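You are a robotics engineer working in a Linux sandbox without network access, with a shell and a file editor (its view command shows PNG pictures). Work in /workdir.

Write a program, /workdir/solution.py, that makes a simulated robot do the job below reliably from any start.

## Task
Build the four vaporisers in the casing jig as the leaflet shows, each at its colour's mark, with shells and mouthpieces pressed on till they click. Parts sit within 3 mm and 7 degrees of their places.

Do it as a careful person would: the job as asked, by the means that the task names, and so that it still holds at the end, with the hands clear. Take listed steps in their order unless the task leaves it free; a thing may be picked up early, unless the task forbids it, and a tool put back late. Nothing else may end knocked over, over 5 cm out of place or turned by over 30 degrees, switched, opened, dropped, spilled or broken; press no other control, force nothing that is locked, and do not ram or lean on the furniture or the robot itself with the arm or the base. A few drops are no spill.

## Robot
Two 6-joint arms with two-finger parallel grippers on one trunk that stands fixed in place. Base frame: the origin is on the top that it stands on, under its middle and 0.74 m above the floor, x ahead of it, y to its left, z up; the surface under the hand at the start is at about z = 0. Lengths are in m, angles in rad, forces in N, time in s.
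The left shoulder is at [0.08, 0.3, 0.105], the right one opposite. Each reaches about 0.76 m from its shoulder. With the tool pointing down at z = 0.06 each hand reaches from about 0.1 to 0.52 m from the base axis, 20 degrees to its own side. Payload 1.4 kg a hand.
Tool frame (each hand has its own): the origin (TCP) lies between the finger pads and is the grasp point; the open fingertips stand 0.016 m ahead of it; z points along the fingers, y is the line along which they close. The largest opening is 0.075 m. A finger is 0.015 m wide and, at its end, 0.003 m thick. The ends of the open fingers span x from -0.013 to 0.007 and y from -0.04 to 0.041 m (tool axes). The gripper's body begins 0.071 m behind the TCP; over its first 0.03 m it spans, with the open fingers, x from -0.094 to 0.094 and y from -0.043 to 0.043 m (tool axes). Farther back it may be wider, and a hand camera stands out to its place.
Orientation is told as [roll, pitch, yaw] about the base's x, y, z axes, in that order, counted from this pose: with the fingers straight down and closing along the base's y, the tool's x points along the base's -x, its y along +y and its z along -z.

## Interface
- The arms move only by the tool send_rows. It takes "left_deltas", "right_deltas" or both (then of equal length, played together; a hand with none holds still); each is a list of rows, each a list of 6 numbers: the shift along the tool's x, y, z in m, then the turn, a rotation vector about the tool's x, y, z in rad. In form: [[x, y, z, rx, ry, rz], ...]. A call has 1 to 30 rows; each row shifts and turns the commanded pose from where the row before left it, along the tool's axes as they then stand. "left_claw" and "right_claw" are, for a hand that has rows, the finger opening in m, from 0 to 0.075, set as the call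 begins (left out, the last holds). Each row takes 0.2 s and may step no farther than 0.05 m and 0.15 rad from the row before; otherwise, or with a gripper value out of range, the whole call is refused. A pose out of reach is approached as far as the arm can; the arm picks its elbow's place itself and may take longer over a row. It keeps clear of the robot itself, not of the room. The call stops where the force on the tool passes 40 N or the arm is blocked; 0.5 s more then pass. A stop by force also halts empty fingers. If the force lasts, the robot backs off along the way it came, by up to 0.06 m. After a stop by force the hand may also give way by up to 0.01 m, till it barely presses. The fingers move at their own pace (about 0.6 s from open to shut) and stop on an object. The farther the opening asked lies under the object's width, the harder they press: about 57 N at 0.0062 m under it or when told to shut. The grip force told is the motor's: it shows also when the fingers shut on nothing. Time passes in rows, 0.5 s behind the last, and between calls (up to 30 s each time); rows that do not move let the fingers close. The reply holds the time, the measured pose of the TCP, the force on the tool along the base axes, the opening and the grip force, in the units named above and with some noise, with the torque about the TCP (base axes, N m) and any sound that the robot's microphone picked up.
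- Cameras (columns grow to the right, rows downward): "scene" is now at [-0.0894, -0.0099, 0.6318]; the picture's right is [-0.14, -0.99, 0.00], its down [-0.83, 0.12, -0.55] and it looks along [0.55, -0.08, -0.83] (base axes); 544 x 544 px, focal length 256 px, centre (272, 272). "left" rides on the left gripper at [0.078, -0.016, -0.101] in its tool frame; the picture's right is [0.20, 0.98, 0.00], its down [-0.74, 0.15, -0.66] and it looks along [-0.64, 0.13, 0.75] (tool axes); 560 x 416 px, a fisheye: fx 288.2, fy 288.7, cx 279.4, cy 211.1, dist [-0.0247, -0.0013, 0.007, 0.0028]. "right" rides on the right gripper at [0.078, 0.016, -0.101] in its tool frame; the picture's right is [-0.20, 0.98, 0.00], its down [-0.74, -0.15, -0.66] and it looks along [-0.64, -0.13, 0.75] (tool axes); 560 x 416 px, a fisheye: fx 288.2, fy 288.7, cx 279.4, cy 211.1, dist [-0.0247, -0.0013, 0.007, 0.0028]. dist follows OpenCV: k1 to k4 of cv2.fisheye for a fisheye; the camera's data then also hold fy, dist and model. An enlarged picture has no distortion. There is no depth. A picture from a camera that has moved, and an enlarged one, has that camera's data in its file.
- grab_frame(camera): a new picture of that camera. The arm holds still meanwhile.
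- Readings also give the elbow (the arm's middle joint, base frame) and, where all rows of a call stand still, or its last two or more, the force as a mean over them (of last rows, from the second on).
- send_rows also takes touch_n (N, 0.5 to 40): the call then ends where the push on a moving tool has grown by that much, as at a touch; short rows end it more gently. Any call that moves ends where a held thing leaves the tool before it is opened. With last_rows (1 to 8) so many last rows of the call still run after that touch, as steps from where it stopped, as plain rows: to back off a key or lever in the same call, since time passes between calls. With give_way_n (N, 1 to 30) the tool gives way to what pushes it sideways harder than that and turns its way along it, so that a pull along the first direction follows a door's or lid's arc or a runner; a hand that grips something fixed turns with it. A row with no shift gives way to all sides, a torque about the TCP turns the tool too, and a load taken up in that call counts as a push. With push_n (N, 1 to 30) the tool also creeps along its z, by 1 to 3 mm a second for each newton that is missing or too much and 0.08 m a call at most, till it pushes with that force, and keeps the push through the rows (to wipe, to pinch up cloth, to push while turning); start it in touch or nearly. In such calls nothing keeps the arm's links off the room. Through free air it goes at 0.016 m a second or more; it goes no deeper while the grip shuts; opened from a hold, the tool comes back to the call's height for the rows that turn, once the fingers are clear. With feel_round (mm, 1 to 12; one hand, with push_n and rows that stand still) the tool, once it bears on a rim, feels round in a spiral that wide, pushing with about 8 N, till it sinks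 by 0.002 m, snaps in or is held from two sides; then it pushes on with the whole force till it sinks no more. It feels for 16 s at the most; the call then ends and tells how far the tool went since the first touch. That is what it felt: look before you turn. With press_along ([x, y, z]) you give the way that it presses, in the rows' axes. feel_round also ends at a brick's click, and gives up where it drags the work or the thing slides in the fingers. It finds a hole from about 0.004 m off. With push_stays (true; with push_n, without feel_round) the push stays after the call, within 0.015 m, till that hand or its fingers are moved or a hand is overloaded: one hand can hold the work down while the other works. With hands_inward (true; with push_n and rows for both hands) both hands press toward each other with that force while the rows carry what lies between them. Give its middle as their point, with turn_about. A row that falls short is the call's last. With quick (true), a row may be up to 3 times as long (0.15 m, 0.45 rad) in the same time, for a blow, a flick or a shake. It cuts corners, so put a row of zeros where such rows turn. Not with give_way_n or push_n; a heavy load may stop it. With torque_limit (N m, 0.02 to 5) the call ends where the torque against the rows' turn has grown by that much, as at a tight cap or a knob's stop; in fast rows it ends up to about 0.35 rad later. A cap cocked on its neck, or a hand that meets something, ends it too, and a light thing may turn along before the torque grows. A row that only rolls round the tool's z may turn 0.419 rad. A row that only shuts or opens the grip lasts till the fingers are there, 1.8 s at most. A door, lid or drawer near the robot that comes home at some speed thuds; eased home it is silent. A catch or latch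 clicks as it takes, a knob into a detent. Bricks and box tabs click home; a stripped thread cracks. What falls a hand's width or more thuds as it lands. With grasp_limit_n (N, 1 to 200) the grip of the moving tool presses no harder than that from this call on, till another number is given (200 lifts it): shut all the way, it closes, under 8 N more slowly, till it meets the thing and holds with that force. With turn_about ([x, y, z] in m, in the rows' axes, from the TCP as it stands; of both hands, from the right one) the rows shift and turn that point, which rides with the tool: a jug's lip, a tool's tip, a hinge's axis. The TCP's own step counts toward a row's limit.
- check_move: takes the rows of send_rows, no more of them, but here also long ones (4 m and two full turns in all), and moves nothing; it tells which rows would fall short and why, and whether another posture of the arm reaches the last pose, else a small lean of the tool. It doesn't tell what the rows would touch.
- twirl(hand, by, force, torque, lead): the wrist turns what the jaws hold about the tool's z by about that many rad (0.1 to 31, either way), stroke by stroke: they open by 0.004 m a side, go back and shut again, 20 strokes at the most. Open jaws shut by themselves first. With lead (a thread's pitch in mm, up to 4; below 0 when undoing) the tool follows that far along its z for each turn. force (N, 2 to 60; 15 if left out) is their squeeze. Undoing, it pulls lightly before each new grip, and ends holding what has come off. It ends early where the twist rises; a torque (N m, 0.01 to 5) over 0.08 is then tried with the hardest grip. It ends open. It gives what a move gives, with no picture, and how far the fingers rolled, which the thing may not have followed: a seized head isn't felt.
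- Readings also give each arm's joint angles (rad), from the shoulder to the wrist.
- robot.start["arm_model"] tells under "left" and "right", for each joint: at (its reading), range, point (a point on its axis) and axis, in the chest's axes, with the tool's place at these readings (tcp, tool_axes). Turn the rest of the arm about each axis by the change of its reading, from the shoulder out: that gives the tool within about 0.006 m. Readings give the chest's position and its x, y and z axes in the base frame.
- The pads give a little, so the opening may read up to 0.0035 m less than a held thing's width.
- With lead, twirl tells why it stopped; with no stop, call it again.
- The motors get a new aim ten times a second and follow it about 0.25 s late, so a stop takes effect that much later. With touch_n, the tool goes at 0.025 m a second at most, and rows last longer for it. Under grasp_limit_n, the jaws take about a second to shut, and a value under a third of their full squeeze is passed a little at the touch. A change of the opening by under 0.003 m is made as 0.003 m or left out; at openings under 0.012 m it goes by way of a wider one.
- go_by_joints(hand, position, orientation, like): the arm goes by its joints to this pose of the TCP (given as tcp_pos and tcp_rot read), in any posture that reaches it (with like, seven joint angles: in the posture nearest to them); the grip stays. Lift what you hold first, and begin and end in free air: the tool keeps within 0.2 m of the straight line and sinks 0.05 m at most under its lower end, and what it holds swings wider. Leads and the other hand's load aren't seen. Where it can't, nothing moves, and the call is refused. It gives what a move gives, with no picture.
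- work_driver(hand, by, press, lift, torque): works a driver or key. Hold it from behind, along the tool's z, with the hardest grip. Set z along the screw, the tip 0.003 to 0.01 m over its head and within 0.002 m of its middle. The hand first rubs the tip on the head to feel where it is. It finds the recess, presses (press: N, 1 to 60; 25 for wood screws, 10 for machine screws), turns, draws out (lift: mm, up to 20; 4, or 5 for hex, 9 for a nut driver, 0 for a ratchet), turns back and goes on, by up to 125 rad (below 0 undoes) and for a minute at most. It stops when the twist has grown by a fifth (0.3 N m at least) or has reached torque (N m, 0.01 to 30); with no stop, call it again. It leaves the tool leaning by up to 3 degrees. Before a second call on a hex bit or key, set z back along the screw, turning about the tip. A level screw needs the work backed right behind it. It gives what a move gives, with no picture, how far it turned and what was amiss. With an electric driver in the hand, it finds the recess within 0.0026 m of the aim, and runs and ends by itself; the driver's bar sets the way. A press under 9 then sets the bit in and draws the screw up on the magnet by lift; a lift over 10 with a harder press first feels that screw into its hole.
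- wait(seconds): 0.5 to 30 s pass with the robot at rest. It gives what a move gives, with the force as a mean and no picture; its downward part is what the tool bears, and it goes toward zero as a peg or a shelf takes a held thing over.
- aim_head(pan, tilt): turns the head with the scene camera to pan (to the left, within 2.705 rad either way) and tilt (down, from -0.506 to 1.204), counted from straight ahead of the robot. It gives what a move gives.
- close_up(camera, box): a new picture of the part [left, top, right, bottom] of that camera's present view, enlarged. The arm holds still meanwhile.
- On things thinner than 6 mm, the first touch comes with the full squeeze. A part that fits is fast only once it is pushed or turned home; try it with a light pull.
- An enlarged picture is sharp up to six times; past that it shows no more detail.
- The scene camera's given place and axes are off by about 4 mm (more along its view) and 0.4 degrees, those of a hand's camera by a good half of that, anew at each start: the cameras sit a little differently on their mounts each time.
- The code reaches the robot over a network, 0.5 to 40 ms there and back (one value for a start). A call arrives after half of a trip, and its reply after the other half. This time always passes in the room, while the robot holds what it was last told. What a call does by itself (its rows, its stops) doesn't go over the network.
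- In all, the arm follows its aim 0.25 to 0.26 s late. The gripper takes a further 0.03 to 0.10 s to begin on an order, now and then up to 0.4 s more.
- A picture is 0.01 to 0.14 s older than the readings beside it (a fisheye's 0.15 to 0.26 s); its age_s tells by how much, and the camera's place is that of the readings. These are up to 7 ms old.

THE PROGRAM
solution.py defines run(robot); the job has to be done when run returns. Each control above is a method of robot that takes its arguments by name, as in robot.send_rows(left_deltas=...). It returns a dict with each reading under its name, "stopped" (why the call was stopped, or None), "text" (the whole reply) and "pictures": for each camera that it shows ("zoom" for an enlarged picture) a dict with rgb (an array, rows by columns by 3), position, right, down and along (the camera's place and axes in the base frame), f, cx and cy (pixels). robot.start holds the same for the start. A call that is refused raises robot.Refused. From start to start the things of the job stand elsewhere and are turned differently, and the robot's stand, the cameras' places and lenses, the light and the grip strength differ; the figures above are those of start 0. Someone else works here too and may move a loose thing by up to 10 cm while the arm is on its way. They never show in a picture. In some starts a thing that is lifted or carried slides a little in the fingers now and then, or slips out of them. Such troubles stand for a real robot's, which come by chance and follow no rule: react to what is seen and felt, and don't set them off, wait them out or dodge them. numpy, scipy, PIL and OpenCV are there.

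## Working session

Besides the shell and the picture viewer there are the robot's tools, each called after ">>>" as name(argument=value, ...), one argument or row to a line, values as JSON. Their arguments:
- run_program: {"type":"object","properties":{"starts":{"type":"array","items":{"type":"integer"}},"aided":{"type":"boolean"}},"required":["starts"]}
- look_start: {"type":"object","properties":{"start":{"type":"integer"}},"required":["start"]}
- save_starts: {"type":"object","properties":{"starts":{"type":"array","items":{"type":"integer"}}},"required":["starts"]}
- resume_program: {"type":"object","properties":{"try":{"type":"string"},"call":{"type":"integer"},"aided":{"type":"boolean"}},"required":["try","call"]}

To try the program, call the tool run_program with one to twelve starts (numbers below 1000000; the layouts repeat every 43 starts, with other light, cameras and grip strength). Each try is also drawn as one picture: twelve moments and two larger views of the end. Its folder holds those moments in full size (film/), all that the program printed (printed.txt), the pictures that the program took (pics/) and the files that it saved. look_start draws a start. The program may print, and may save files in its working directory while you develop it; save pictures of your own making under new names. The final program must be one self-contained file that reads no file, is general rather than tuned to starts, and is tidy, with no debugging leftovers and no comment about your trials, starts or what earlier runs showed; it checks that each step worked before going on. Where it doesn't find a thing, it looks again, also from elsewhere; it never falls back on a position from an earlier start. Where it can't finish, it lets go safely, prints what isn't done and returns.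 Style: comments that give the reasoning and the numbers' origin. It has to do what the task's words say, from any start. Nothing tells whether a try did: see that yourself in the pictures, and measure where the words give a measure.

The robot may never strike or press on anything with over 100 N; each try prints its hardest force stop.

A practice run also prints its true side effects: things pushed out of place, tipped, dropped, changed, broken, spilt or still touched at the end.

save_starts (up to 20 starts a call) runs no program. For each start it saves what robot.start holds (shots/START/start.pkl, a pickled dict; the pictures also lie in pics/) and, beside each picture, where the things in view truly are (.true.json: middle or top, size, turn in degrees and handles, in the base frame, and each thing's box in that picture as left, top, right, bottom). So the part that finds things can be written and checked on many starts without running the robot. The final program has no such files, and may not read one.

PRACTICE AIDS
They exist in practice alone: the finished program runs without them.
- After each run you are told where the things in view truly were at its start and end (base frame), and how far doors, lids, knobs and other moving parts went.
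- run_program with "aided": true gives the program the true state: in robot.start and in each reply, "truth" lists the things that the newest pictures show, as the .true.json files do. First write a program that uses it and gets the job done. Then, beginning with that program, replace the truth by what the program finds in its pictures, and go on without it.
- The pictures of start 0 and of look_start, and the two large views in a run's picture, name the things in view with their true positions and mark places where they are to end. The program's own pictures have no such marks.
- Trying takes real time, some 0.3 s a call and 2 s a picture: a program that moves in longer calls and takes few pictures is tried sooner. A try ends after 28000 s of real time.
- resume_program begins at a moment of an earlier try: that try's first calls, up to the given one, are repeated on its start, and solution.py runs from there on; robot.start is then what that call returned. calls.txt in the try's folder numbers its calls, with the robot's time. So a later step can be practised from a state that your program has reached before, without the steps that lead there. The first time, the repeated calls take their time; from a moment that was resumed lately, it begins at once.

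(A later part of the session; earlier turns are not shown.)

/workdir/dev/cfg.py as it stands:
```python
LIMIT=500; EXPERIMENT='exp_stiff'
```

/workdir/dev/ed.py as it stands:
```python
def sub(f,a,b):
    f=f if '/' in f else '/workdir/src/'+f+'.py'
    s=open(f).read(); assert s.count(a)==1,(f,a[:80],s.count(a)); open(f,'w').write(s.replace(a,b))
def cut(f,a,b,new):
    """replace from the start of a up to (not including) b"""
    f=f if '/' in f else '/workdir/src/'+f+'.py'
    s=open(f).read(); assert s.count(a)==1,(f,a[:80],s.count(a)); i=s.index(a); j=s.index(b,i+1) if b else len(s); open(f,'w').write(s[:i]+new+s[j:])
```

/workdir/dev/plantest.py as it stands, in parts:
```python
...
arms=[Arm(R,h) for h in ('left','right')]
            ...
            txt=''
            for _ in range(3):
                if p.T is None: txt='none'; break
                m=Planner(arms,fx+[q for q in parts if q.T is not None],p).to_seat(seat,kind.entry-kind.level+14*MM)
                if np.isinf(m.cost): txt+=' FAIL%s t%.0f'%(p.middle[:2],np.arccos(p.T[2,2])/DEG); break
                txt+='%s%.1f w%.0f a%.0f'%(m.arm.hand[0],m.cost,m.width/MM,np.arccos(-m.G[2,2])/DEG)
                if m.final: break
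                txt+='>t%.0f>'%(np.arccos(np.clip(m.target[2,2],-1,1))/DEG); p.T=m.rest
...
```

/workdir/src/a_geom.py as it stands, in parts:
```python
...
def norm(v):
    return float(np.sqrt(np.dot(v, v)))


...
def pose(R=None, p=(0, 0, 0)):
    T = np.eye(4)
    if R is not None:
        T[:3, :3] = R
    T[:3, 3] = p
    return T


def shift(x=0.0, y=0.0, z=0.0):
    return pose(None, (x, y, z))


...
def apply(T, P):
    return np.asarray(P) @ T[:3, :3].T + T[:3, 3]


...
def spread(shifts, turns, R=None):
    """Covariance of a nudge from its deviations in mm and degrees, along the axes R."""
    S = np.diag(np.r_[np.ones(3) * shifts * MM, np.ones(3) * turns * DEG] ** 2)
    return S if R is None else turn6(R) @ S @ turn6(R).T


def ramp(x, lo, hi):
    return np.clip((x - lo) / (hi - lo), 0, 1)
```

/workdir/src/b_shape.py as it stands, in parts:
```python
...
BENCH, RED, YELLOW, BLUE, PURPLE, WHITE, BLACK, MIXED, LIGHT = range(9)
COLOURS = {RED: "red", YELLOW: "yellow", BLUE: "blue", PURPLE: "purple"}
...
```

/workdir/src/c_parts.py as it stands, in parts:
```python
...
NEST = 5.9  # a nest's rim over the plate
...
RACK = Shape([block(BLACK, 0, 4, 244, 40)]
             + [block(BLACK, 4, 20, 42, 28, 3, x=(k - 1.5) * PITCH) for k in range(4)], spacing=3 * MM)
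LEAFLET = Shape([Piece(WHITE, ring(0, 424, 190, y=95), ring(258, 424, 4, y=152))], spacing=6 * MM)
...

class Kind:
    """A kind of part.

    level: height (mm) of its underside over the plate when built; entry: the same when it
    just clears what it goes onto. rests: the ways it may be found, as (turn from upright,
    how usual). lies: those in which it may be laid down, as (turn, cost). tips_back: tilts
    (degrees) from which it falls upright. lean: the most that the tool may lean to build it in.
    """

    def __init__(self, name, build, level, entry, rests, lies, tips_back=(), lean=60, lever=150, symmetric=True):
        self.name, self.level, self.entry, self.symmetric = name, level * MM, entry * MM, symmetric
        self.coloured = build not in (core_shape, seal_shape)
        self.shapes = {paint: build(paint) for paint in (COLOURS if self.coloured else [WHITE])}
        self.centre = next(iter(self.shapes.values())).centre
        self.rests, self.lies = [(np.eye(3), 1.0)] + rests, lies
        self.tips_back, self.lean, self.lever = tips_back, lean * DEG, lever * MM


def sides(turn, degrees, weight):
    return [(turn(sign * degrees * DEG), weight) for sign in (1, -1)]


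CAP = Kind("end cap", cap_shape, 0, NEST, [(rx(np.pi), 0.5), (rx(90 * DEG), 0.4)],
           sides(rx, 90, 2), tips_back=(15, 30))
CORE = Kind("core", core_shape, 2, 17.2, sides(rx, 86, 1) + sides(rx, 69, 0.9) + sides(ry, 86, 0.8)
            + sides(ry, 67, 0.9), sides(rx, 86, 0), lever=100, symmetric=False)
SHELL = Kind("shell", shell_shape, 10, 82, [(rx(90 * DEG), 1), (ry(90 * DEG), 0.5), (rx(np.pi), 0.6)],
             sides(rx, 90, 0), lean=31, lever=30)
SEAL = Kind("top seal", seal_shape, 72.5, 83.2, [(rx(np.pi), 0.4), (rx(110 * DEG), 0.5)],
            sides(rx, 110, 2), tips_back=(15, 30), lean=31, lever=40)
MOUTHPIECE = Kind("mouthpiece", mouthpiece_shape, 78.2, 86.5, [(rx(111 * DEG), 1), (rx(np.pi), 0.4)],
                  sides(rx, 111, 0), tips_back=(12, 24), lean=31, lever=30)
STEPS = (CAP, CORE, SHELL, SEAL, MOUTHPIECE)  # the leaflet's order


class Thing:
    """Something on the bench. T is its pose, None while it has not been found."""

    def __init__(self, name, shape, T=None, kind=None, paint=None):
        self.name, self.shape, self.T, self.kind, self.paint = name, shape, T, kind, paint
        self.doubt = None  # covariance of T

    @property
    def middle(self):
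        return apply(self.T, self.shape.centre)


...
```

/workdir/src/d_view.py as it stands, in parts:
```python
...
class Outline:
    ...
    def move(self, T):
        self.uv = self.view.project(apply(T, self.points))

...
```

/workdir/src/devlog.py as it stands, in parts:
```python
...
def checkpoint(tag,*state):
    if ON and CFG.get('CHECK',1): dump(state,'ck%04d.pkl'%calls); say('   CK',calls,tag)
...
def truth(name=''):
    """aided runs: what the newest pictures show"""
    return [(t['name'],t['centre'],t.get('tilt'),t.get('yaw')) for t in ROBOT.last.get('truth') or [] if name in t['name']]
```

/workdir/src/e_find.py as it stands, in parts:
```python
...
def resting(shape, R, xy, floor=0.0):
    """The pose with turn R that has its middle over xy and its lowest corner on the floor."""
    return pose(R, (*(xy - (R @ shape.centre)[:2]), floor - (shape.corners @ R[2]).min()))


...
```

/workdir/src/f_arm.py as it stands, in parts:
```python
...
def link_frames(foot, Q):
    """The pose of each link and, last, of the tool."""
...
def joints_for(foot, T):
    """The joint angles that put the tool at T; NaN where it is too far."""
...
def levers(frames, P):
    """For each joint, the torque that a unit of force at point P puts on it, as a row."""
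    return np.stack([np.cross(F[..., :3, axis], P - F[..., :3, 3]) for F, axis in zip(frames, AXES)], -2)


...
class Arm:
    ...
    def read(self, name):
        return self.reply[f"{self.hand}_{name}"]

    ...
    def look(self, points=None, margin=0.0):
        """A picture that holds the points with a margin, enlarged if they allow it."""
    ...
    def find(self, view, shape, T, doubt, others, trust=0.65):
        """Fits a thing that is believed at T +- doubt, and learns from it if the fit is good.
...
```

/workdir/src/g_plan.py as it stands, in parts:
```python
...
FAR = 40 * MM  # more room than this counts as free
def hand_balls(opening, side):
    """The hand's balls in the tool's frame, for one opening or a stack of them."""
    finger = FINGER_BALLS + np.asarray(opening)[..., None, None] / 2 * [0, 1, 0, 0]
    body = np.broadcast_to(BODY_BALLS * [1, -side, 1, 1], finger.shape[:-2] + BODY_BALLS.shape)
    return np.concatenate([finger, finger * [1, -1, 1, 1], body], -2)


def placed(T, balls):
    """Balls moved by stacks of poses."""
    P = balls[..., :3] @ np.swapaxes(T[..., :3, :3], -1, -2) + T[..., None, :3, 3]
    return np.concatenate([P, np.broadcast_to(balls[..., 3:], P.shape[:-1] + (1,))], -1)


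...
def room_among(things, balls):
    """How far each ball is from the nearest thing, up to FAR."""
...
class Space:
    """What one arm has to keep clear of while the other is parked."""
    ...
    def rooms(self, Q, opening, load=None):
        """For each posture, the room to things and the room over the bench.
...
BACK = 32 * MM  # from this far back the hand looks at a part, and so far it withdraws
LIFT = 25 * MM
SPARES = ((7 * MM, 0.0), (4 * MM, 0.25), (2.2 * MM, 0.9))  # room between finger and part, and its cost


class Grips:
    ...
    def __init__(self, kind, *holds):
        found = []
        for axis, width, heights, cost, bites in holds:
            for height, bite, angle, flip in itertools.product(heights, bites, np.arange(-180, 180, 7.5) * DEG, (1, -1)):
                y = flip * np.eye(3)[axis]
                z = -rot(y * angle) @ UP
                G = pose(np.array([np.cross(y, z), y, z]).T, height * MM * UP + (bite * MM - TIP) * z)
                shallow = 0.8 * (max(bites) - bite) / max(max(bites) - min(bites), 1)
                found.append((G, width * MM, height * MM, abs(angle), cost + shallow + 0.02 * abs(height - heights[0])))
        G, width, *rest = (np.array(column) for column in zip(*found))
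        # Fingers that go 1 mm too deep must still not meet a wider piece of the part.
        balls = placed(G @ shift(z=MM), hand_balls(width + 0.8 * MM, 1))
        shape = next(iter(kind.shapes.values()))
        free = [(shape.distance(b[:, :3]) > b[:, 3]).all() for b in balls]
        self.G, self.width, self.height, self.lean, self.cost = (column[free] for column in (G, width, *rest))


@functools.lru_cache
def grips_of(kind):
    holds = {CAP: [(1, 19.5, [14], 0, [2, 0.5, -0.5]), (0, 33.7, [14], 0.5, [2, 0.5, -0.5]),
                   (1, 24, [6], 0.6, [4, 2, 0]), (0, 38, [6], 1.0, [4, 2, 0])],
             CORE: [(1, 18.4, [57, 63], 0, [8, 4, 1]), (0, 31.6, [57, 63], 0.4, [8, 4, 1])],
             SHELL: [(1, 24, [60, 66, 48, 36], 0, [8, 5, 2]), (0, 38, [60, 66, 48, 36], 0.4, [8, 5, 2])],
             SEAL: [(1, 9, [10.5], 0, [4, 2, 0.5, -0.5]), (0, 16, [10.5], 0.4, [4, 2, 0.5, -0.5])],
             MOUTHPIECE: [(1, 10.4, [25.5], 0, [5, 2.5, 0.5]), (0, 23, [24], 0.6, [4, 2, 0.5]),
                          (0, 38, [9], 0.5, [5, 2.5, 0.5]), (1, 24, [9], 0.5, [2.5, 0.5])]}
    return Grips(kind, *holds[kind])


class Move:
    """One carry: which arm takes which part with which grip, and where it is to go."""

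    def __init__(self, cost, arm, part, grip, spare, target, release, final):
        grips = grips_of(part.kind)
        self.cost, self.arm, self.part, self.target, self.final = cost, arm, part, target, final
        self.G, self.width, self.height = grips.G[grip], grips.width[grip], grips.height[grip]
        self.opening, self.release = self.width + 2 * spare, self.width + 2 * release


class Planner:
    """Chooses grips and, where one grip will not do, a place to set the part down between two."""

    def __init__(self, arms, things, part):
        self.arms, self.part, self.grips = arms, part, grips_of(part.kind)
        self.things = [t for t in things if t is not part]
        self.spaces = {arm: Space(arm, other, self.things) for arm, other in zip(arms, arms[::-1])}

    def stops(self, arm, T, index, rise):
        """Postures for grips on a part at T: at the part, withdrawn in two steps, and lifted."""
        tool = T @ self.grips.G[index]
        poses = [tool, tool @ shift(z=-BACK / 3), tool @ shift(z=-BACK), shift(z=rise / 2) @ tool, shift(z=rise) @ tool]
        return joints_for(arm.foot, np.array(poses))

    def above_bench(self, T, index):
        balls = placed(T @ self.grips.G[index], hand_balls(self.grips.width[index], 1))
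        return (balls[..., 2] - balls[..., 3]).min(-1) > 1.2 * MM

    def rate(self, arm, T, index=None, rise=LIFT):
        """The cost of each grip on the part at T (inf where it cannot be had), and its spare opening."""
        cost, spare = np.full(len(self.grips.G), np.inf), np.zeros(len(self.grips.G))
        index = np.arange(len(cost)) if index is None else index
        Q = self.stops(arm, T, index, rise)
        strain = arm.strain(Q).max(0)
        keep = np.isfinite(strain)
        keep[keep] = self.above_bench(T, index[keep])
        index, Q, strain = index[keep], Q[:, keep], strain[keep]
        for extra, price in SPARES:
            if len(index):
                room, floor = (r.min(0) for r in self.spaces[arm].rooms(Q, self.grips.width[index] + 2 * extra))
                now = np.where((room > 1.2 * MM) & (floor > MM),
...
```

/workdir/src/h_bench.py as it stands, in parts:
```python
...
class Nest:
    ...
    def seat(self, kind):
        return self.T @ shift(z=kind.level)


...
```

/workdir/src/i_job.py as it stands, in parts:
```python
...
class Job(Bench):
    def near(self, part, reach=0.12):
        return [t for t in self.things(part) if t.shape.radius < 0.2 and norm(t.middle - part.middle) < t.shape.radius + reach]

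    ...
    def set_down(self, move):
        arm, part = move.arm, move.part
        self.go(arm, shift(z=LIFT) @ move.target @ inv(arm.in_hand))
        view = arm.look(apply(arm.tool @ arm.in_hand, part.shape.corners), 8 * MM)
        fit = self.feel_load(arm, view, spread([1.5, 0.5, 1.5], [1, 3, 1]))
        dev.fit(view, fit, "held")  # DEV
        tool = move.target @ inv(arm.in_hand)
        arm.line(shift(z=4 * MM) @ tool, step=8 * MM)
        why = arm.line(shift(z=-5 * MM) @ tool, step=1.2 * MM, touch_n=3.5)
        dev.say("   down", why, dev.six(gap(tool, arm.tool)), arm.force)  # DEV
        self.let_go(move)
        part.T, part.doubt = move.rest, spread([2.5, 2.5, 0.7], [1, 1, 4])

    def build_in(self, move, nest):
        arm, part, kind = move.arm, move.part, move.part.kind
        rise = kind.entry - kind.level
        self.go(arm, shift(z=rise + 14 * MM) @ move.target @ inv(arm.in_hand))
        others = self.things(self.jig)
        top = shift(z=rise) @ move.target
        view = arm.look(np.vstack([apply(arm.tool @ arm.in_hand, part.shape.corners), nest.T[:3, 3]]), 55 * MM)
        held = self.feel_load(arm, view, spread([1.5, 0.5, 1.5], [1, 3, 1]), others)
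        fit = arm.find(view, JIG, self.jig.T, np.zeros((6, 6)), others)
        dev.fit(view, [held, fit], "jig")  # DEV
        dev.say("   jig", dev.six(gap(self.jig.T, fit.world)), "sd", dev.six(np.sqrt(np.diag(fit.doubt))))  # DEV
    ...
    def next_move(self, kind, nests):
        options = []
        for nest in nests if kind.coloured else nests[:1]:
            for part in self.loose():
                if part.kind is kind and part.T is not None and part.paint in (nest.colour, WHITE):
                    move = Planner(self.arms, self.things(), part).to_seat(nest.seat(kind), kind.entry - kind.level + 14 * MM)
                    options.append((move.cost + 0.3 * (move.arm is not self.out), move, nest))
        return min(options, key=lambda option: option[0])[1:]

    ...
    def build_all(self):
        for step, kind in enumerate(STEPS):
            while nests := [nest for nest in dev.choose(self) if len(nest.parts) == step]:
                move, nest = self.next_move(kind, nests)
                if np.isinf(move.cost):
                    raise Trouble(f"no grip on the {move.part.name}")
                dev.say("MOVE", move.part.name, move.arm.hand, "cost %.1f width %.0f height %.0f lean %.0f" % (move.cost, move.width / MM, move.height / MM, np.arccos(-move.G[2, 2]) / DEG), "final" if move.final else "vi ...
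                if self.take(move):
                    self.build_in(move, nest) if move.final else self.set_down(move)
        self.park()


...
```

```bash
cd /workdir && python3 - <<'E'
import sys; sys.path.insert(0,'dev')
from ed import *
s=open('src/g_plan.py').read()
a=s.index('class Move:')
s=s[:a]+'''class Move:
    """One carry: which arm takes which part with which grip, and where it lets it go.

    `rest` is the pose that the part then settles in on the bench, None if it is built in.
    """

    def __init__(self, cost=np.inf, arm=None, part=None, grip=0, spare=0.0, target=None, release=0.0, rest=None):
        self.cost, self.arm, self.part, self.target, self.rest = cost, arm, part, target, rest
        if part:
            grips = grips_of(part.kind)
            self.G, self.width, self.height = grips.G[grip], grips.width[grip], grips.height[grip]
            self.opening, self.release = self.width + 2 * spare, self.width + 2 * release


def cheapest(moves):
    return min(moves, key=lambda move: move.cost, default=Move())


class Planner:
    """Chooses grips and, where one grip will not do, places to set the part down between them.

    Costs come as one number for each grip, inf where that grip cannot be had.
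    """

    REGRIP = 1.5  # the cost of setting a part down and taking it again

    def __init__(self, arms, things, part):
        self.arms, self.part, self.grips = arms, part, grips_of(part.kind)
        self.things = [t for t in things if t is not part]
        self.spaces = {arm: Space(arm, other, self.things) for arm, other in zip(arms, arms[::-1])}

    def above_bench(self, T):
        balls = self.grips.lowest
        return (balls[..., :3] @ T[2, :3] + T[2, 3] - balls[..., 3]).min(-1) > 1.2 * MM

    def rate(self, arm, T, wanted=True, rise=LIFT):
        """The cost of each wanted grip on the part at T, and the spare opening that it has there."""
        cost, spare = np.full(len(self.grips.G), np.inf), np.zeros(len(self.grips.G))
        index = np.flatnonzero(wanted & self.above_bench(T))
        tool = T @ self.grips.G[index]
        stops = [tool, tool @ shift(z=-BACK / 3), tool @ shift(z=-BACK), shift(z=rise / 2) @ tool, shift(z=rise) @ tool]
        Q = joints_for(arm.foot, np.array(stops))
        strain = arm.strain(Q).max(0)
        again = np.isfinite(strain)
        for extra, price in SPARES:
            index, Q, strain = index[again], Q[:, again], strain[again]
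            if len(index) == 0:
                break
            room, floor = (r.min(0) for r in self.spaces[arm].rooms(Q, self.grips.width[index] + 2 * extra))
            now = price + strain + 2 * ramp(-room, -7 * MM, -MM) ** 2 + 0.5 * ramp(-floor, -3 * MM, -MM)
            better = (room > 1.2 * MM) & (floor > MM) & (now < cost[index])
            cost[index[better]], spare[index[better]] = now[better], extra
            again = (room < 7 * MM) & (room > -8 * MM)
        return cost, spare

    @functools.cached_property
    def picks(self):
        rated = {arm: self.rate(arm, self.part.T) for arm in self.arms}
        return {arm: (cost + self.grips.cost, spare) for arm, (cost, spare) in rated.items()}

    def can_pick(self):
        return any(np.isfinite(cost).any() for cost, _ in self.picks.values())

    def builds(self, seat):
        """(arm, seat, costs, spares) for each way round that the part may sit."""
        kind, builds = self.part.kind, []
        for arm, T in itertools.product(self.arms, [seat, seat @ pose(rz(np.pi))][:1 + kind.symmetric]):
            cost, spare = self.rate(arm, shift(z=kind.drop) @ T, self.grips.lean < kind.lean, kind.rise + HOVER)
            # The wrist is soft: a push goes straight down only if the wrist stands over the part.
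            wrist = levers(link_frames(arm.foot, joints_for(arm.foot, T @ self.grips.G)), T[:3, 3])[:, 3:, 2]
            builds.append((arm, T, cost + np.nan_to_num(wrist ** 2).sum(1) / kind.lever ** 2, spare))
        return builds

    def spots(self):
        """Free places on the bench, the roomiest first, with what each costs."""
        xy = np.stack(np.meshgrid(np.arange(0.1, 0.48, 0.015), np.arange(-0.5, 0.5, 0.015)), -1).reshape(-1, 2)
        room = room_among(self.things, np.c_[xy, np.full(len(xy), 5 * MM), np.full(len(xy), 28 * MM)])
        chosen = []
        for i in np.argsort(-room, kind="stable")[:(room > 0).sum()]:
            if np.linalg.norm(xy[chosen] - xy[i], axis=1).min(initial=1) > 0.05:
                chosen.append(i)
        return xy[chosen], 0.6 * (1 - room[chosen] / FAR)

    @functools.cached_property
    def places(self):
        """Poses to let the part go in, the poses that it then comes to rest in, and their costs."""
        kind, shape, found = self.part.kind, self.part.shape, []
        xy, prices = self.spots()
        for R, tilt, price in kind.ways_down:
            held, down = resting(shape, rx(tilt) @ R, np.zeros(2)), resting(shape, R, np.zeros(2))
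            down[:2, 3] += (apply(held, shape.corners) - apply(down, shape.corners))[np.argmin(shape.corners @ held[2, :3]), :2] * [0, 1]
            for (x, y), extra in zip(xy, prices):
                for yaw in np.arange(0, 360, 30) * DEG:
                    T = pose(rz(yaw), (x, y, 0))
                    found.append((T @ held, T @ down, price + extra))
        return [np.array(column) for column in zip(*found)]

    def table(self, arm, places):
        """The cost of each grip at each of many places, with no look at the things around.

        Grips that differ only by some millimetres along the part are reckoned as one.
        """
        table = np.full((len(places), len(self.grips.G)), np.inf, np.float32)
        tilts = np.round(places[:, 2, :3], 3)
        for tilt in np.unique(tilts, axis=0):
            rows = np.flatnonzero((tilts == tilt).all(1))
            usable = np.flatnonzero(self.above_bench(places[rows[0]]))
            _, first, same = np.unique(self.grips.family[usable], return_index=True, return_inverse=True)
            tool = places[rows, None] @ self.grips.G[usable[first]]
            strain = arm.strain(joints_for(arm.foot, np.array([tool, tool @ shift(z=-BACK)]))).max(0)
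            table[np.ix_(rows, usable)] = strain[:, same]
        return table

    def by_way_of(self, builds=None, wish=0.0):
        """The best move to a free place, with what it costs to go on from there to the `builds`."""
        held, down, price = self.places
        price = price + wish + self.REGRIP
        puts = {arm: self.table(arm, held) for arm in self.arms}
        onward, after = {}, 0.0
        if builds:
            takes = {arm: self.table(arm, down) + self.grips.cost for arm in self.arms}
            onward = {arm: np.min([cost for a, _, cost, _ in builds if a is arm], axis=0) for arm in self.arms}
            for further in (True, True, False):  # it may have to be set down twice more
                after = np.min([(takes[arm] + onward[arm]).min(1) for arm in self.arms], axis=0)
                if further:
                    onward = {arm: np.minimum(onward[arm], (puts[arm] + (price + after + 1)[:, None]).min(0))
                              for arm in self.arms}
        hoped = np.min([(puts[arm] + self.picks[arm][0]).min(1) for arm in self.arms], axis=0) + price + after
        best = Move()
        for tried in range(80):
            k = hoped.argmin()
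            if hoped[k] >= best.cost - 0.2 or (tried > 10 and np.isfinite(best.cost)):
                break
            rest = np.inf if builds else 0
            for arm, cost in onward.items():
                hope = takes[arm][k] + cost
                wanted = np.isfinite(hope) & (hope <= np.sort(hope)[50])
                rest = min(rest, (self.rate(arm, down[k], wanted)[0] + self.grips.cost + cost).min())
            for arm in self.arms if np.isfinite(rest) else ():
                cost, spare = self.picks[arm]
                hope = puts[arm][k] + cost
                put, release = self.rate(arm, held[k], np.isfinite(hope) & (hope <= np.sort(hope)[50]))
                total = cost + put + price[k] + rest
                i = total.argmin()
                best = cheapest([best, Move(total[i], arm, self.part, i, spare[i], held[k], release[i], down[k])])
            # What was wrong with this place is likely to be wrong with its neighbours, too.
            hoped += 0.15 * (np.linalg.norm(held[:, :3, 3] - held[k, :3, 3], axis=1) < 0.04)
            hoped[k] = np.inf
        return best

    def to_seat(self, seat):
        """The first move of the best way to build the part in; its cost is inf if there is none."""
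        if not self.can_pick():
            return Move()
        builds, moves = self.builds(seat), []
        for arm, T, cost, release in builds:
            total = self.picks[arm][0] + cost
            i = total.argmin()
            moves.append(Move(total[i], arm, self.part, i, self.picks[arm][1][i], T, release[i]))
        if cheapest(moves).cost > self.REGRIP + 1 and any(np.isfinite(cost).any() for _, _, cost, _ in builds):
            moves.append(self.by_way_of(builds))
        return cheapest(moves)
'''
s=s.replace('''LIFT = 25 * MM
''','''LIFT = 25 * MM
HOVER = 14 * MM  # over what a part goes onto, the hand first looks from this height
''')
s=s.replace('''        self.G, self.width, self.height, self.lean, self.cost = (column[free] for column in (G, width, *rest))
''','''        self.G, self.width, self.height, self.lean, self.cost = (column[free] for column in (G, width, *rest))
        self.family = np.unique(self.G[:, :3, :3].round(3).reshape(-1, 9) + 0.0, axis=0, return_inverse=True)[1].ravel()
        self.lowest = placed(self.G, hand_balls(self.width, 1))
''')
s=s.replace("SEAL: [(1, 9, [10.5], 0, [4, 2, 0.5, -0.5]), (0, 16, [10.5], 0.4, [4, 2, 0.5, -0.5])],","SEAL: [(1, 9.4, [10.5], 0, [4, 1.5, 0.5]), (0, 15.9, [10.5], 0.4, [4, 1.5, 0.5])],")
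open('src/g_plan.py','w').write(s)
s=open('src/c_parts.py').read()
a=s.index('class Kind:'); b=s.index('class Thing:')
s=s[:a]+'''class Kind:
    """A kind of part; heights are in mm over the jig's plate, angles in degrees.

    level: the height of its underside when built; entry: the same when it just clears what it goes onto.
    rests: the ways it may be found, as (turn from upright, how usual).
    lies: those in which it may be laid down, as (turn, cost); tips_back: tilts from which it falls upright.
    lean: the most that the tool may lean to build it in; lever: how far beside it the wrist may then be.
    drop: it is let go so far over its place, because the fingers cannot follow it there.
    """

    def __init__(self, name, build, level, entry, rests, lies, tips_back=(), lean=31, lever=30, drop=0):
        self.name, self.level, self.rise = name, level * MM, (entry - level) * MM
        self.coloured, self.symmetric = build not in (core_shape, seal_shape), build is not core_shape
        self.shapes = {paint: build(paint) for paint in (COLOURS if self.coloured else [WHITE])}
        self.centre = next(iter(self.shapes.values())).centre
        self.rests = [(np.eye(3), 1.0)] + rests
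        # (turn at rest, tilt at which it is let go, cost)
        self.ways_down = [(np.eye(3), 0.0, 0.3 * (not self.symmetric))] + [(R, 0.0, cost) for R, cost in lies] \\
            + [(np.eye(3), sign * tilt * DEG, tilt / 20) for tilt in tips_back for sign in (1, -1)]
        self.lean, self.lever, self.drop = lean * DEG, lever * MM, drop * MM


def sides(turn, degrees, weight):
    return [(turn(sign * degrees * DEG), weight) for sign in (1, -1)]


CAP = Kind("end cap", cap_shape, 0, NEST, [(rx(np.pi), 0.5), (rx(90 * DEG), 0.4)],
           sides(rx, 90, 2), tips_back=(15, 30), lean=50, lever=150)
CORE = Kind("core", core_shape, 2, 17.2, sides(rx, 86, 1) + sides(rx, 69, 0.9) + sides(ry, 86, 0.8)
            + sides(ry, 67, 0.9), sides(rx, 86, 0), lean=60, lever=100)
SHELL = Kind("shell", shell_shape, 10, 82, [(rx(90 * DEG), 1), (ry(90 * DEG), 0.5), (rx(np.pi), 0.6)],
             sides(rx, 90, 0))
SEAL = Kind("top seal", seal_shape, 72.5, 83.2, [(rx(np.pi), 0.4), (rx(110 * DEG), 0.5)],
            sides(rx, 110, 2), tips_back=(15, 30), lever=150, drop=3.5)
MOUTHPIECE = Kind("mouthpiece", mouthpiece_shape, 78.2, 86.5, [(rx(111 * DEG), 1), (rx(np.pi), 0.4)],
                  sides(rx, 111, 0), tips_back=(12, 24))
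STEPS = (CAP, CORE, SHELL, SEAL, MOUTHPIECE)  # the leaflet's order


'''+s[b:]
open('src/c_parts.py','w').write(s)
sub('i_job','rise = kind.entry - kind.level','rise = kind.rise')
sub('i_job','.to_seat(nest.seat(kind), kind.entry - kind.level + 14 * MM)','.to_seat(nest.seat(kind))')
sub('i_job','"final" if move.final else "via"','"final" if move.rest is None else "via"')
sub('i_job','self.build_in(move, nest) if move.final else','self.build_in(move, nest) if move.rest is None else')
sub('dev/plantest.py','.to_seat(seat,kind.entry-kind.level+14*MM)','.to_seat(seat)')
sub('dev/plantest.py','if m.final: break','if m.rest is None: break')
sub('dev/plantest.py','range(3)','range(4)')
E
export OMP_NUM_THREADS=1 OPENBLAS_NUM_THREADS=1; python3 dev/plantest.py 2 0 > /tmp/a.txt 2>&1 & python3 dev/plantest.py 10 11 > /tmp/b.txt 2>&1; wait; cat /tmp/a.txt /tmp/b.txt
```

```text
end cap 660 0.17; core 1152 0.19; shell 2304 0.39; top seal 246 0.07; mouthpiece 666 0.18; 
start 2 [0.31 0.04]
   end c l0.1 w20 a0 | l0.1 w20 a8 | l0.2 w20 a0 | l0.1 w20 a8
   core none | r0.0 w18 a15 | l0.0 w18 a8 | l0.0 w18 a15
   shell l0.8 w24 a15 | r5.7 w38 a135>t90>l2.4 w38 a52>t0>l0.4 w24 a15 | l2.5 w38 a45>t0>l0.6 w24 a15 |  FAIL[0.35 0.36] t90
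   top s l2.2 w9 a0 | r2.6 w9 a15 | l2.4 w9 a15 | r4.2 w16 a23>t0>r2.3 w9 a8
   mouth r7.5 w38 a120>t111>r4.5 w23 a75>t24>l0.2 w10 a15 | r7.6 w38 a82>t111>r4.6 w23 a75>t24>l0.3 w10 a15 | l4.8 w23 a75>t24>l0.4 w10 a15 | r4.8 w23 a75>t24>r0.3 w10 a15
   time 65
start 0 [ 0.25 -0.06]
   end c l0.6 w20 a8 | l0.1 w20 a8 | l0.1 w20 a8 | none
   core l2.3 w18 a68>t0>l0.0 w18 a15 | r0.0 w18 a8 | r0.0 w18 a15 | r1.3 w18 a15
   shell l3.8 w38 a45>t0>l0.4 w24 a15 | l0.6 w24 a15 | r2.5 w38 a45>t0>r0.4 w24 a15 | l5.2 w38 a90>t90>l2.4 w38 a52>t0>r0.4 w24 a15
   top s l2.2 w9 a8 | r2.2 w9 a8 | l2.5 w9 a15 | r2.6 w16 a0
   mouth r7.7 w38 a112>t111>r4.7 w23 a75>t24>r0.4 w10 a15 | r7.7 w38 a75>t111>r4.7 w23 a75>t24>r0.4 w10 a15 | r7.6 w38 a112>t111>r4.6 w23 a75>t24>r0.3 w10 a15 | r5.3 w38 a60>t24>r0.3 w10 a15
   time 71
end cap 660 0.15; core 1152 0.17; shell 2304 0.35; top seal 246 0.07; mouthpiece 666 0.16; 
start 10 [0.3  0.04]
   end c r0.5 w20 a15 | r0.1 w20 a8 | l0.7 w34 a8 | l0.1 w20 a8
   core l0.0 w18 a15 | l0.4 w32 a15 | l0.0 w18 a8 | l4.7 w32 a75>t86>l2.3 w32 a52
   shell l3.7 w38 a60>t0>l0.4 w24 a15 | l2.3 w38 a45>t0>l0.4 w24 a15 | l2.5 w38 a45>t0>l0.6 w24 a15 | l2.3 w38 a45>t0>r0.4 w24 a15
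   top s l2.2 w9 a8 | l2.2 w9 a8 | r2.4 w9 a15 | r2.3 w9 a8
   mouth r8.1 w38 a105>t111>r4.5 w23 a75>t24>l0.2 w10 a15 | r7.6 w38 a128>t111>r4.6 w23 a75>t24>l0.3 w10 a15 | l9.0 w38 a128>t111>l4.7 w23 a75>t24>l0.4 w10 a15 | r0.3 w10 a15
   time 71
start 11 [ 0.25 -0.01]
   end c r0.1 w20 a8 | r0.5 w20 a15 | l0.8 w34 a8 | r0.1 w20 a8
   core l0.0 w18 a15 | r0.5 w32 a8 | r0.0 w18 a8 | l0.0 w18 a15
   shell l2.4 w38 a52>t0>l0.4 w24 a15 | r2.6 w38 a60>t0>r0.5 w24 a15 | r2.8 w38 a52>t0>r0.4 w24 a15 | l6.6 w38 a98>t90>r2.5 w38 a60>t0>r0.4 w24 a15
   top s l2.1 w9 a8 | r2.3 w9 a8 | r2.1 w9 a8 | r2.1 w9 a8
   mouth r7.6 w38 a135>t111>l4.6 w23 a75>t24>l0.3 w10 a15 | r7.7 w38 a112>t111>r4.7 w23 a75>t24>r0.4 w10 a15 | r7.6 w38 a112>t111>r4.7 w23 a75>t24>r0.4 w10 a15 | r7.6 w38 a82>t111>r4.6 w23 a75>t24>r0.3 w10 a15
   time 85
```

```bash
cd /workdir && echo "LIMIT=800; NESTS={2:[2],10:[3],11:[0],0:[1]}" > dev/cfg.py && python3 - <<'E'
import sys; sys.path.insert(0,'dev')
from ed import *
sub('i_job','''        part.T, part.doubt = move.rest, spread([2.5, 2.5, 0.7], [1, 1, 4])
''','''        part.T, part.doubt = move.rest, spread([2.5, 2.5, 0.7], [1, 1, 4])
        view = arm.look(apply(part.T, part.shape.corners), 30 * MM)
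        fit = arm.find(view, part.shape, part.T, part.doubt, self.near(part))
        dev.fit(view, fit, "rests")  # DEV
        dev.say("   rests", dev.six(gap(part.T, fit.world)), dev.truth(part.kind.name))  # DEV
        dev.checkpoint("set down " + part.name, self)  # DEV
''')
E
```

```text
(no output)
```

>>> run_program(
  starts=[2,10,11,0],
  aided=true,
)

```text
start 2: the program ran to its end; ended at 253 s after 177 calls; force stops 0; side effects: shell blue is still touched; picture: runs/011_start2/film.png
truly, at the start (base frame, m): red end cap middle [0.435, 0.343, 0.009], turned -72.0 degrees; padded core middle [0.222, 0.175, 0.04], turned -59.0 degrees; top seal middle [0.357, 0.058, 0.007], turned 40.0 degrees; yellow end cap middle [0.174, 0.008, 0.009], turned -172.0 degrees; padded core middle [0.368, -0.003, 0.04], turned -170.0 degrees; top seal middle [0.401, -0.339, 0.007], turned 2.0 degrees; blue end cap middle [0.354, 0.126, 0.009], turned 145.0 degrees; padded core middle [0.435, 0.224, 0.04], turned -36.0 degrees; top seal middle [0.112, -0.008, 0.007], turned -121.0 degrees; purple end cap middle [0.206, 0.089, 0.009], turned 119.0 degrees; padded core middle [0.263, 0.085, 0.046], turned 105.0 degrees; top seal middle [0.15, -0.272, 0.007], turned -105.0 degrees; red shell middle [0.476, 0.147, 0.037], turned -116.0 degrees; red mouthpiece middle [0.413, -0.15, 0.01], turned 117.0 degrees; yellow shell middle [0.185, 0.252, 0.012], turned -143.0 degrees; yellow mouthpiece middle [0.322, -0.195, 0.01], turned -74.0 degrees
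truly, at the end (base frame, m): red end cap middle [0.435, 0.343, 0.009], turned -72.0 degrees; padded core middle [0.34, -0.02, 0.015], turned -126.0 degrees; top seal middle [0.357, 0.058, 0.007], turned 40.0 degrees; yellow end cap middle [0.174, 0.008, 0.009], turned -172.0 degrees; padded core middle [0.369, -0.003, 0.04], turned -170.0 degrees; top seal middle [0.401, -0.339, 0.007], turned 2.0 degrees; blue end cap middle [0.31, 0.002, 0.023], turned 59.0 degrees; padded core middle [0.435, 0.224, 0.04], turned -36.0 degrees; top seal middle [0.112, -0.008, 0.007], turned -121.0 degrees; purple end cap middle [0.206, 0.089, 0.009], turned 119.0 degrees; padded core middle [0.263, 0.085, 0.046], turned 105.0 degrees; top seal middle [0.15, -0.272, 0.007], turned -105.0 degrees; red shell middle [0.476, 0.147, 0.037], turned -116.0 degrees; red mouthpiece middle [0.413, -0.15, 0.01], turned 117.0 degrees; yellow shell middle [0.185, 0.252, 0.012], turned -143.0 degrees; yellow mouthpiece middle [0.322, -0.195, 0.01], turned -74.0 degrees
the right arm stopped on its way: stopped in row 4 (right hand): the held thing left the tool; the commanded pose is now the measured one

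start 10: the program ran to its end; ended at 359 s after 259 calls; force stops 1, the hardest at 42 N; side effects: none; picture: runs/011_start10/film.png
truly, at the start (base frame, m): red end cap middle [0.093, 0.033, 0.009], turned 63.0 degrees; padded core middle [0.368, 0.142, 0.04], turned -96.0 degrees; top seal middle [0.157, -0.03, 0.007], turned 164.0 degrees; yellow end cap middle [0.138, 0.107, 0.009], turned 52.0 degrees; padded core middle [0.072, 0.156, 0.04], turned 133.0 degrees; top seal middle [0.432, -0.149, 0.007], turned 89.0 degrees; blue end cap middle [0.224, 0.202, 0.009], turned 77.0 degrees; padded core middle [0.267, -0.021, 0.046], turned 150.0 degrees; top seal middle [0.199, 0.019, 0.007], turned -73.0 degrees; purple end cap middle [0.49, 0.37, 0.009], turned 21.0 degrees; padded core middle [0.351, 0.042, 0.015], turned 89.0 degrees; top seal middle [0.227, 0.108, 0.007], turned -22.0 degrees; red shell middle [0.477, 0.215, 0.012], turned 164.0 degrees; red mouthpiece middle [0.346, -0.136, 0.01], turned -158.0 degrees; yellow shell middle [0.308, 0.344, 0.012], turned -40.0 degrees; yellow mouthpiece middle [0.484, -0.162, 0.01], turned 100.0 degrees
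truly, at the end (base frame, m): red end cap middle [0.093, 0.033, 0.009], turned 63.0 degrees; padded core middle [0.336, -0.015, 0.025], turned -14.0 degrees; top seal middle [0.382, 0.003, 0.007], turned 24.0 degrees; yellow end cap middle [0.138, 0.107, 0.009], turned 52.0 degrees; padded core middle [0.072, 0.156, 0.04], turned 133.0 degrees; top seal middle [0.432, -0.149, 0.007], turned 89.0 degrees; blue end cap middle [0.224, 0.202, 0.009], turned 77.0 degrees; padded core middle [0.267, -0.021, 0.046], turned 150.0 degrees; top seal middle [0.199, 0.019, 0.007], turned -73.0 degrees; purple end cap middle [0.312, -0.049, 0.036], turned -15.0 degrees; padded core middle [0.35, 0.043, 0.015], turned 87.0 degrees; top seal middle [0.227, 0.108, 0.007], turned -22.0 degrees; red shell middle [0.477, 0.215, 0.012], turned 164.0 degrees; red mouthpiece middle [0.346, -0.136, 0.01], turned -158.0 degrees; yellow shell middle [0.308, 0.344, 0.012], turned -40.0 degrees; yellow mouthpiece middle [0.484, -0.162, 0.01], turned 100.0 degrees

start 11: the program ran to its end; ended at 396 s after 295 calls; force stops 0; side effects: none; picture: runs/011_start11/film.png
truly, at the start (base frame, m): red end cap middle [0.153, 0.065, 0.009], turned -164.0 degrees; padded core middle [0.31, 0.252, 0.04], turned -91.0 degrees; top seal middle [0.097, 0.062, 0.007], turned 79.0 degrees; yellow end cap middle [0.432, -0.008, 0.009], turned 30.0 degrees; padded core middle [0.378, -0.279, 0.04], turned -88.0 degrees; top seal middle [0.286, -0.407, 0.007], turned -67.0 degrees; blue end cap middle [0.001, 0.212, 0.009], turned -103.0 degrees; padded core middle [0.104, -0.149, 0.04], turned -117.0 degrees; top seal middle [0.133, 0.002, 0.007], turned -163.0 degrees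; purple end cap middle [0.182, -0.085, 0.009], turned 51.0 degrees; padded core middle [0.18, -0.233, 0.04], turned 6.0 degrees; top seal middle [0.114, -0.05, 0.007], turned 136.0 degrees; red shell middle [0.395, 0.18, 0.012], turned -26.0 degrees; red mouthpiece middle [0.435, -0.221, 0.01], turned 114.0 degrees; yellow shell middle [0.199, 0.195, 0.012], turned -5.0 degrees; yellow mouthpiece middle [0.327, -0.211, 0.01], turned 55.0 degrees
truly, at the end (base frame, m): red end cap middle [0.255, 0.082, 0.028], turned -94.0 degrees; padded core middle [0.31, 0.252, 0.04], turned -91.0 degrees; top seal middle [0.097, 0.062, 0.007], turned 79.0 degrees; yellow end cap middle [0.432, -0.008, 0.009], turned 30.0 degrees; padded core middle [0.293, 0.079, 0.019], turned -94.0 degrees; top seal middle [0.286, -0.407, 0.007], turned -67.0 degrees; blue end cap middle [0.001, 0.212, 0.009], turned -103.0 degrees; padded core middle [0.104, -0.149, 0.04], turned -117.0 degrees; top seal middle [0.341, 0.074, 0.011], turned 93.0 degrees; purple end cap middle [0.182, -0.085, 0.009], turned 51.0 degrees; padded core middle [0.18, -0.233, 0.04], turned 6.0 degrees; top seal middle [0.114, -0.05, 0.007], turned 136.0 degrees; red shell middle [0.292, 0.079, 0.02], turned 86.0 degrees; red mouthpiece middle [0.364, 0.073, 0.035], turned 88.0 degrees; yellow shell middle [0.199, 0.195, 0.012], turned -5.0 degrees; yellow mouthpiece middle [0.327, -0.211, 0.01], turned 55.0 degrees

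start 0: the program ran to its end; ended at 326 s after 214 calls; force stops 0; side effects: none; picture: runs/011_start0/film.png
truly, at the start (base frame, m): red end cap middle [0.228, 0.257, 0.009], turned -19.0 degrees; padded core middle [0.332, 0.035, 0.028], turned -4.0 degrees; top seal middle [0.137, 0.041, 0.007], turned 33.0 degrees; yellow end cap middle [0.429, 0.241, 0.009], turned -80.0 degrees; padded core middle [0.496, -0.335, 0.04], turned 162.0 degrees; top seal middle [0.155, -0.162, 0.007], turned -119.0 degrees; blue end cap middle [0.142, -0.107, 0.009], turned -76.0 degrees; top seal middle [0.435, -0.059, 0.007], turned 117.0 degrees; purple end cap middle [0.085, -0.011, 0.009], turned 29.0 degrees; padded core middle [0.072, -0.095, 0.04], turned -180.0 degrees; top seal middle [0.153, -0.255, 0.007], turned 76.0 degrees; red shell middle [0.366, 0.114, 0.012], turned -145.0 degrees; red mouthpiece middle [0.375, -0.23, 0.01], turned 26.0 degrees; yellow shell middle [0.195, 0.197, 0.037], turned -115.0 degrees; yellow mouthpiece middle [0.33, -0.293, 0.01], turned -97.0 degrees; blue shell middle [0.195, 0.12, 0.012], turned -9.0 degrees
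truly, at the end (base frame, m): red end cap middle [0.228, 0.257, 0.009], turned -19.0 degrees; padded core middle [0.332, 0.035, 0.028], turned -4.0 degrees; top seal middle [0.137, 0.041, 0.007], turned 33.0 degrees; yellow end cap middle [0.25, -0.022, 0.028], turned -79.0 degrees; padded core middle [0.496, -0.335, 0.04], turned 162.0 degrees; top seal middle [0.122, -0.065, 0.007], turned -79.0 degrees; blue end cap middle [0.142, -0.107, 0.009], turned -76.0 degrees; padded core middle [0.163, -0.359, 0.04], turned -82.0 degrees; top seal middle [0.435, -0.059, 0.007], turned 117.0 degrees; purple end cap middle [0.085, -0.011, 0.009], turned 29.0 degrees; padded core middle [0.199, -0.032, 0.016], turned -79.0 degrees; top seal middle [0.153, -0.255, 0.007], turned 76.0 degrees; red shell middle [0.366, 0.114, 0.012], turned -145.0 degrees; red mouthpiece middle [0.375, -0.23, 0.01], turned 26.0 degrees; yellow shell middle [0.214, -0.03, 0.02], turned -79.0 degrees; yellow mouthpiece middle [0.115, -0.504, 0.01], turned 62.0 degrees
the yellow mouthpiece is not where it was
```

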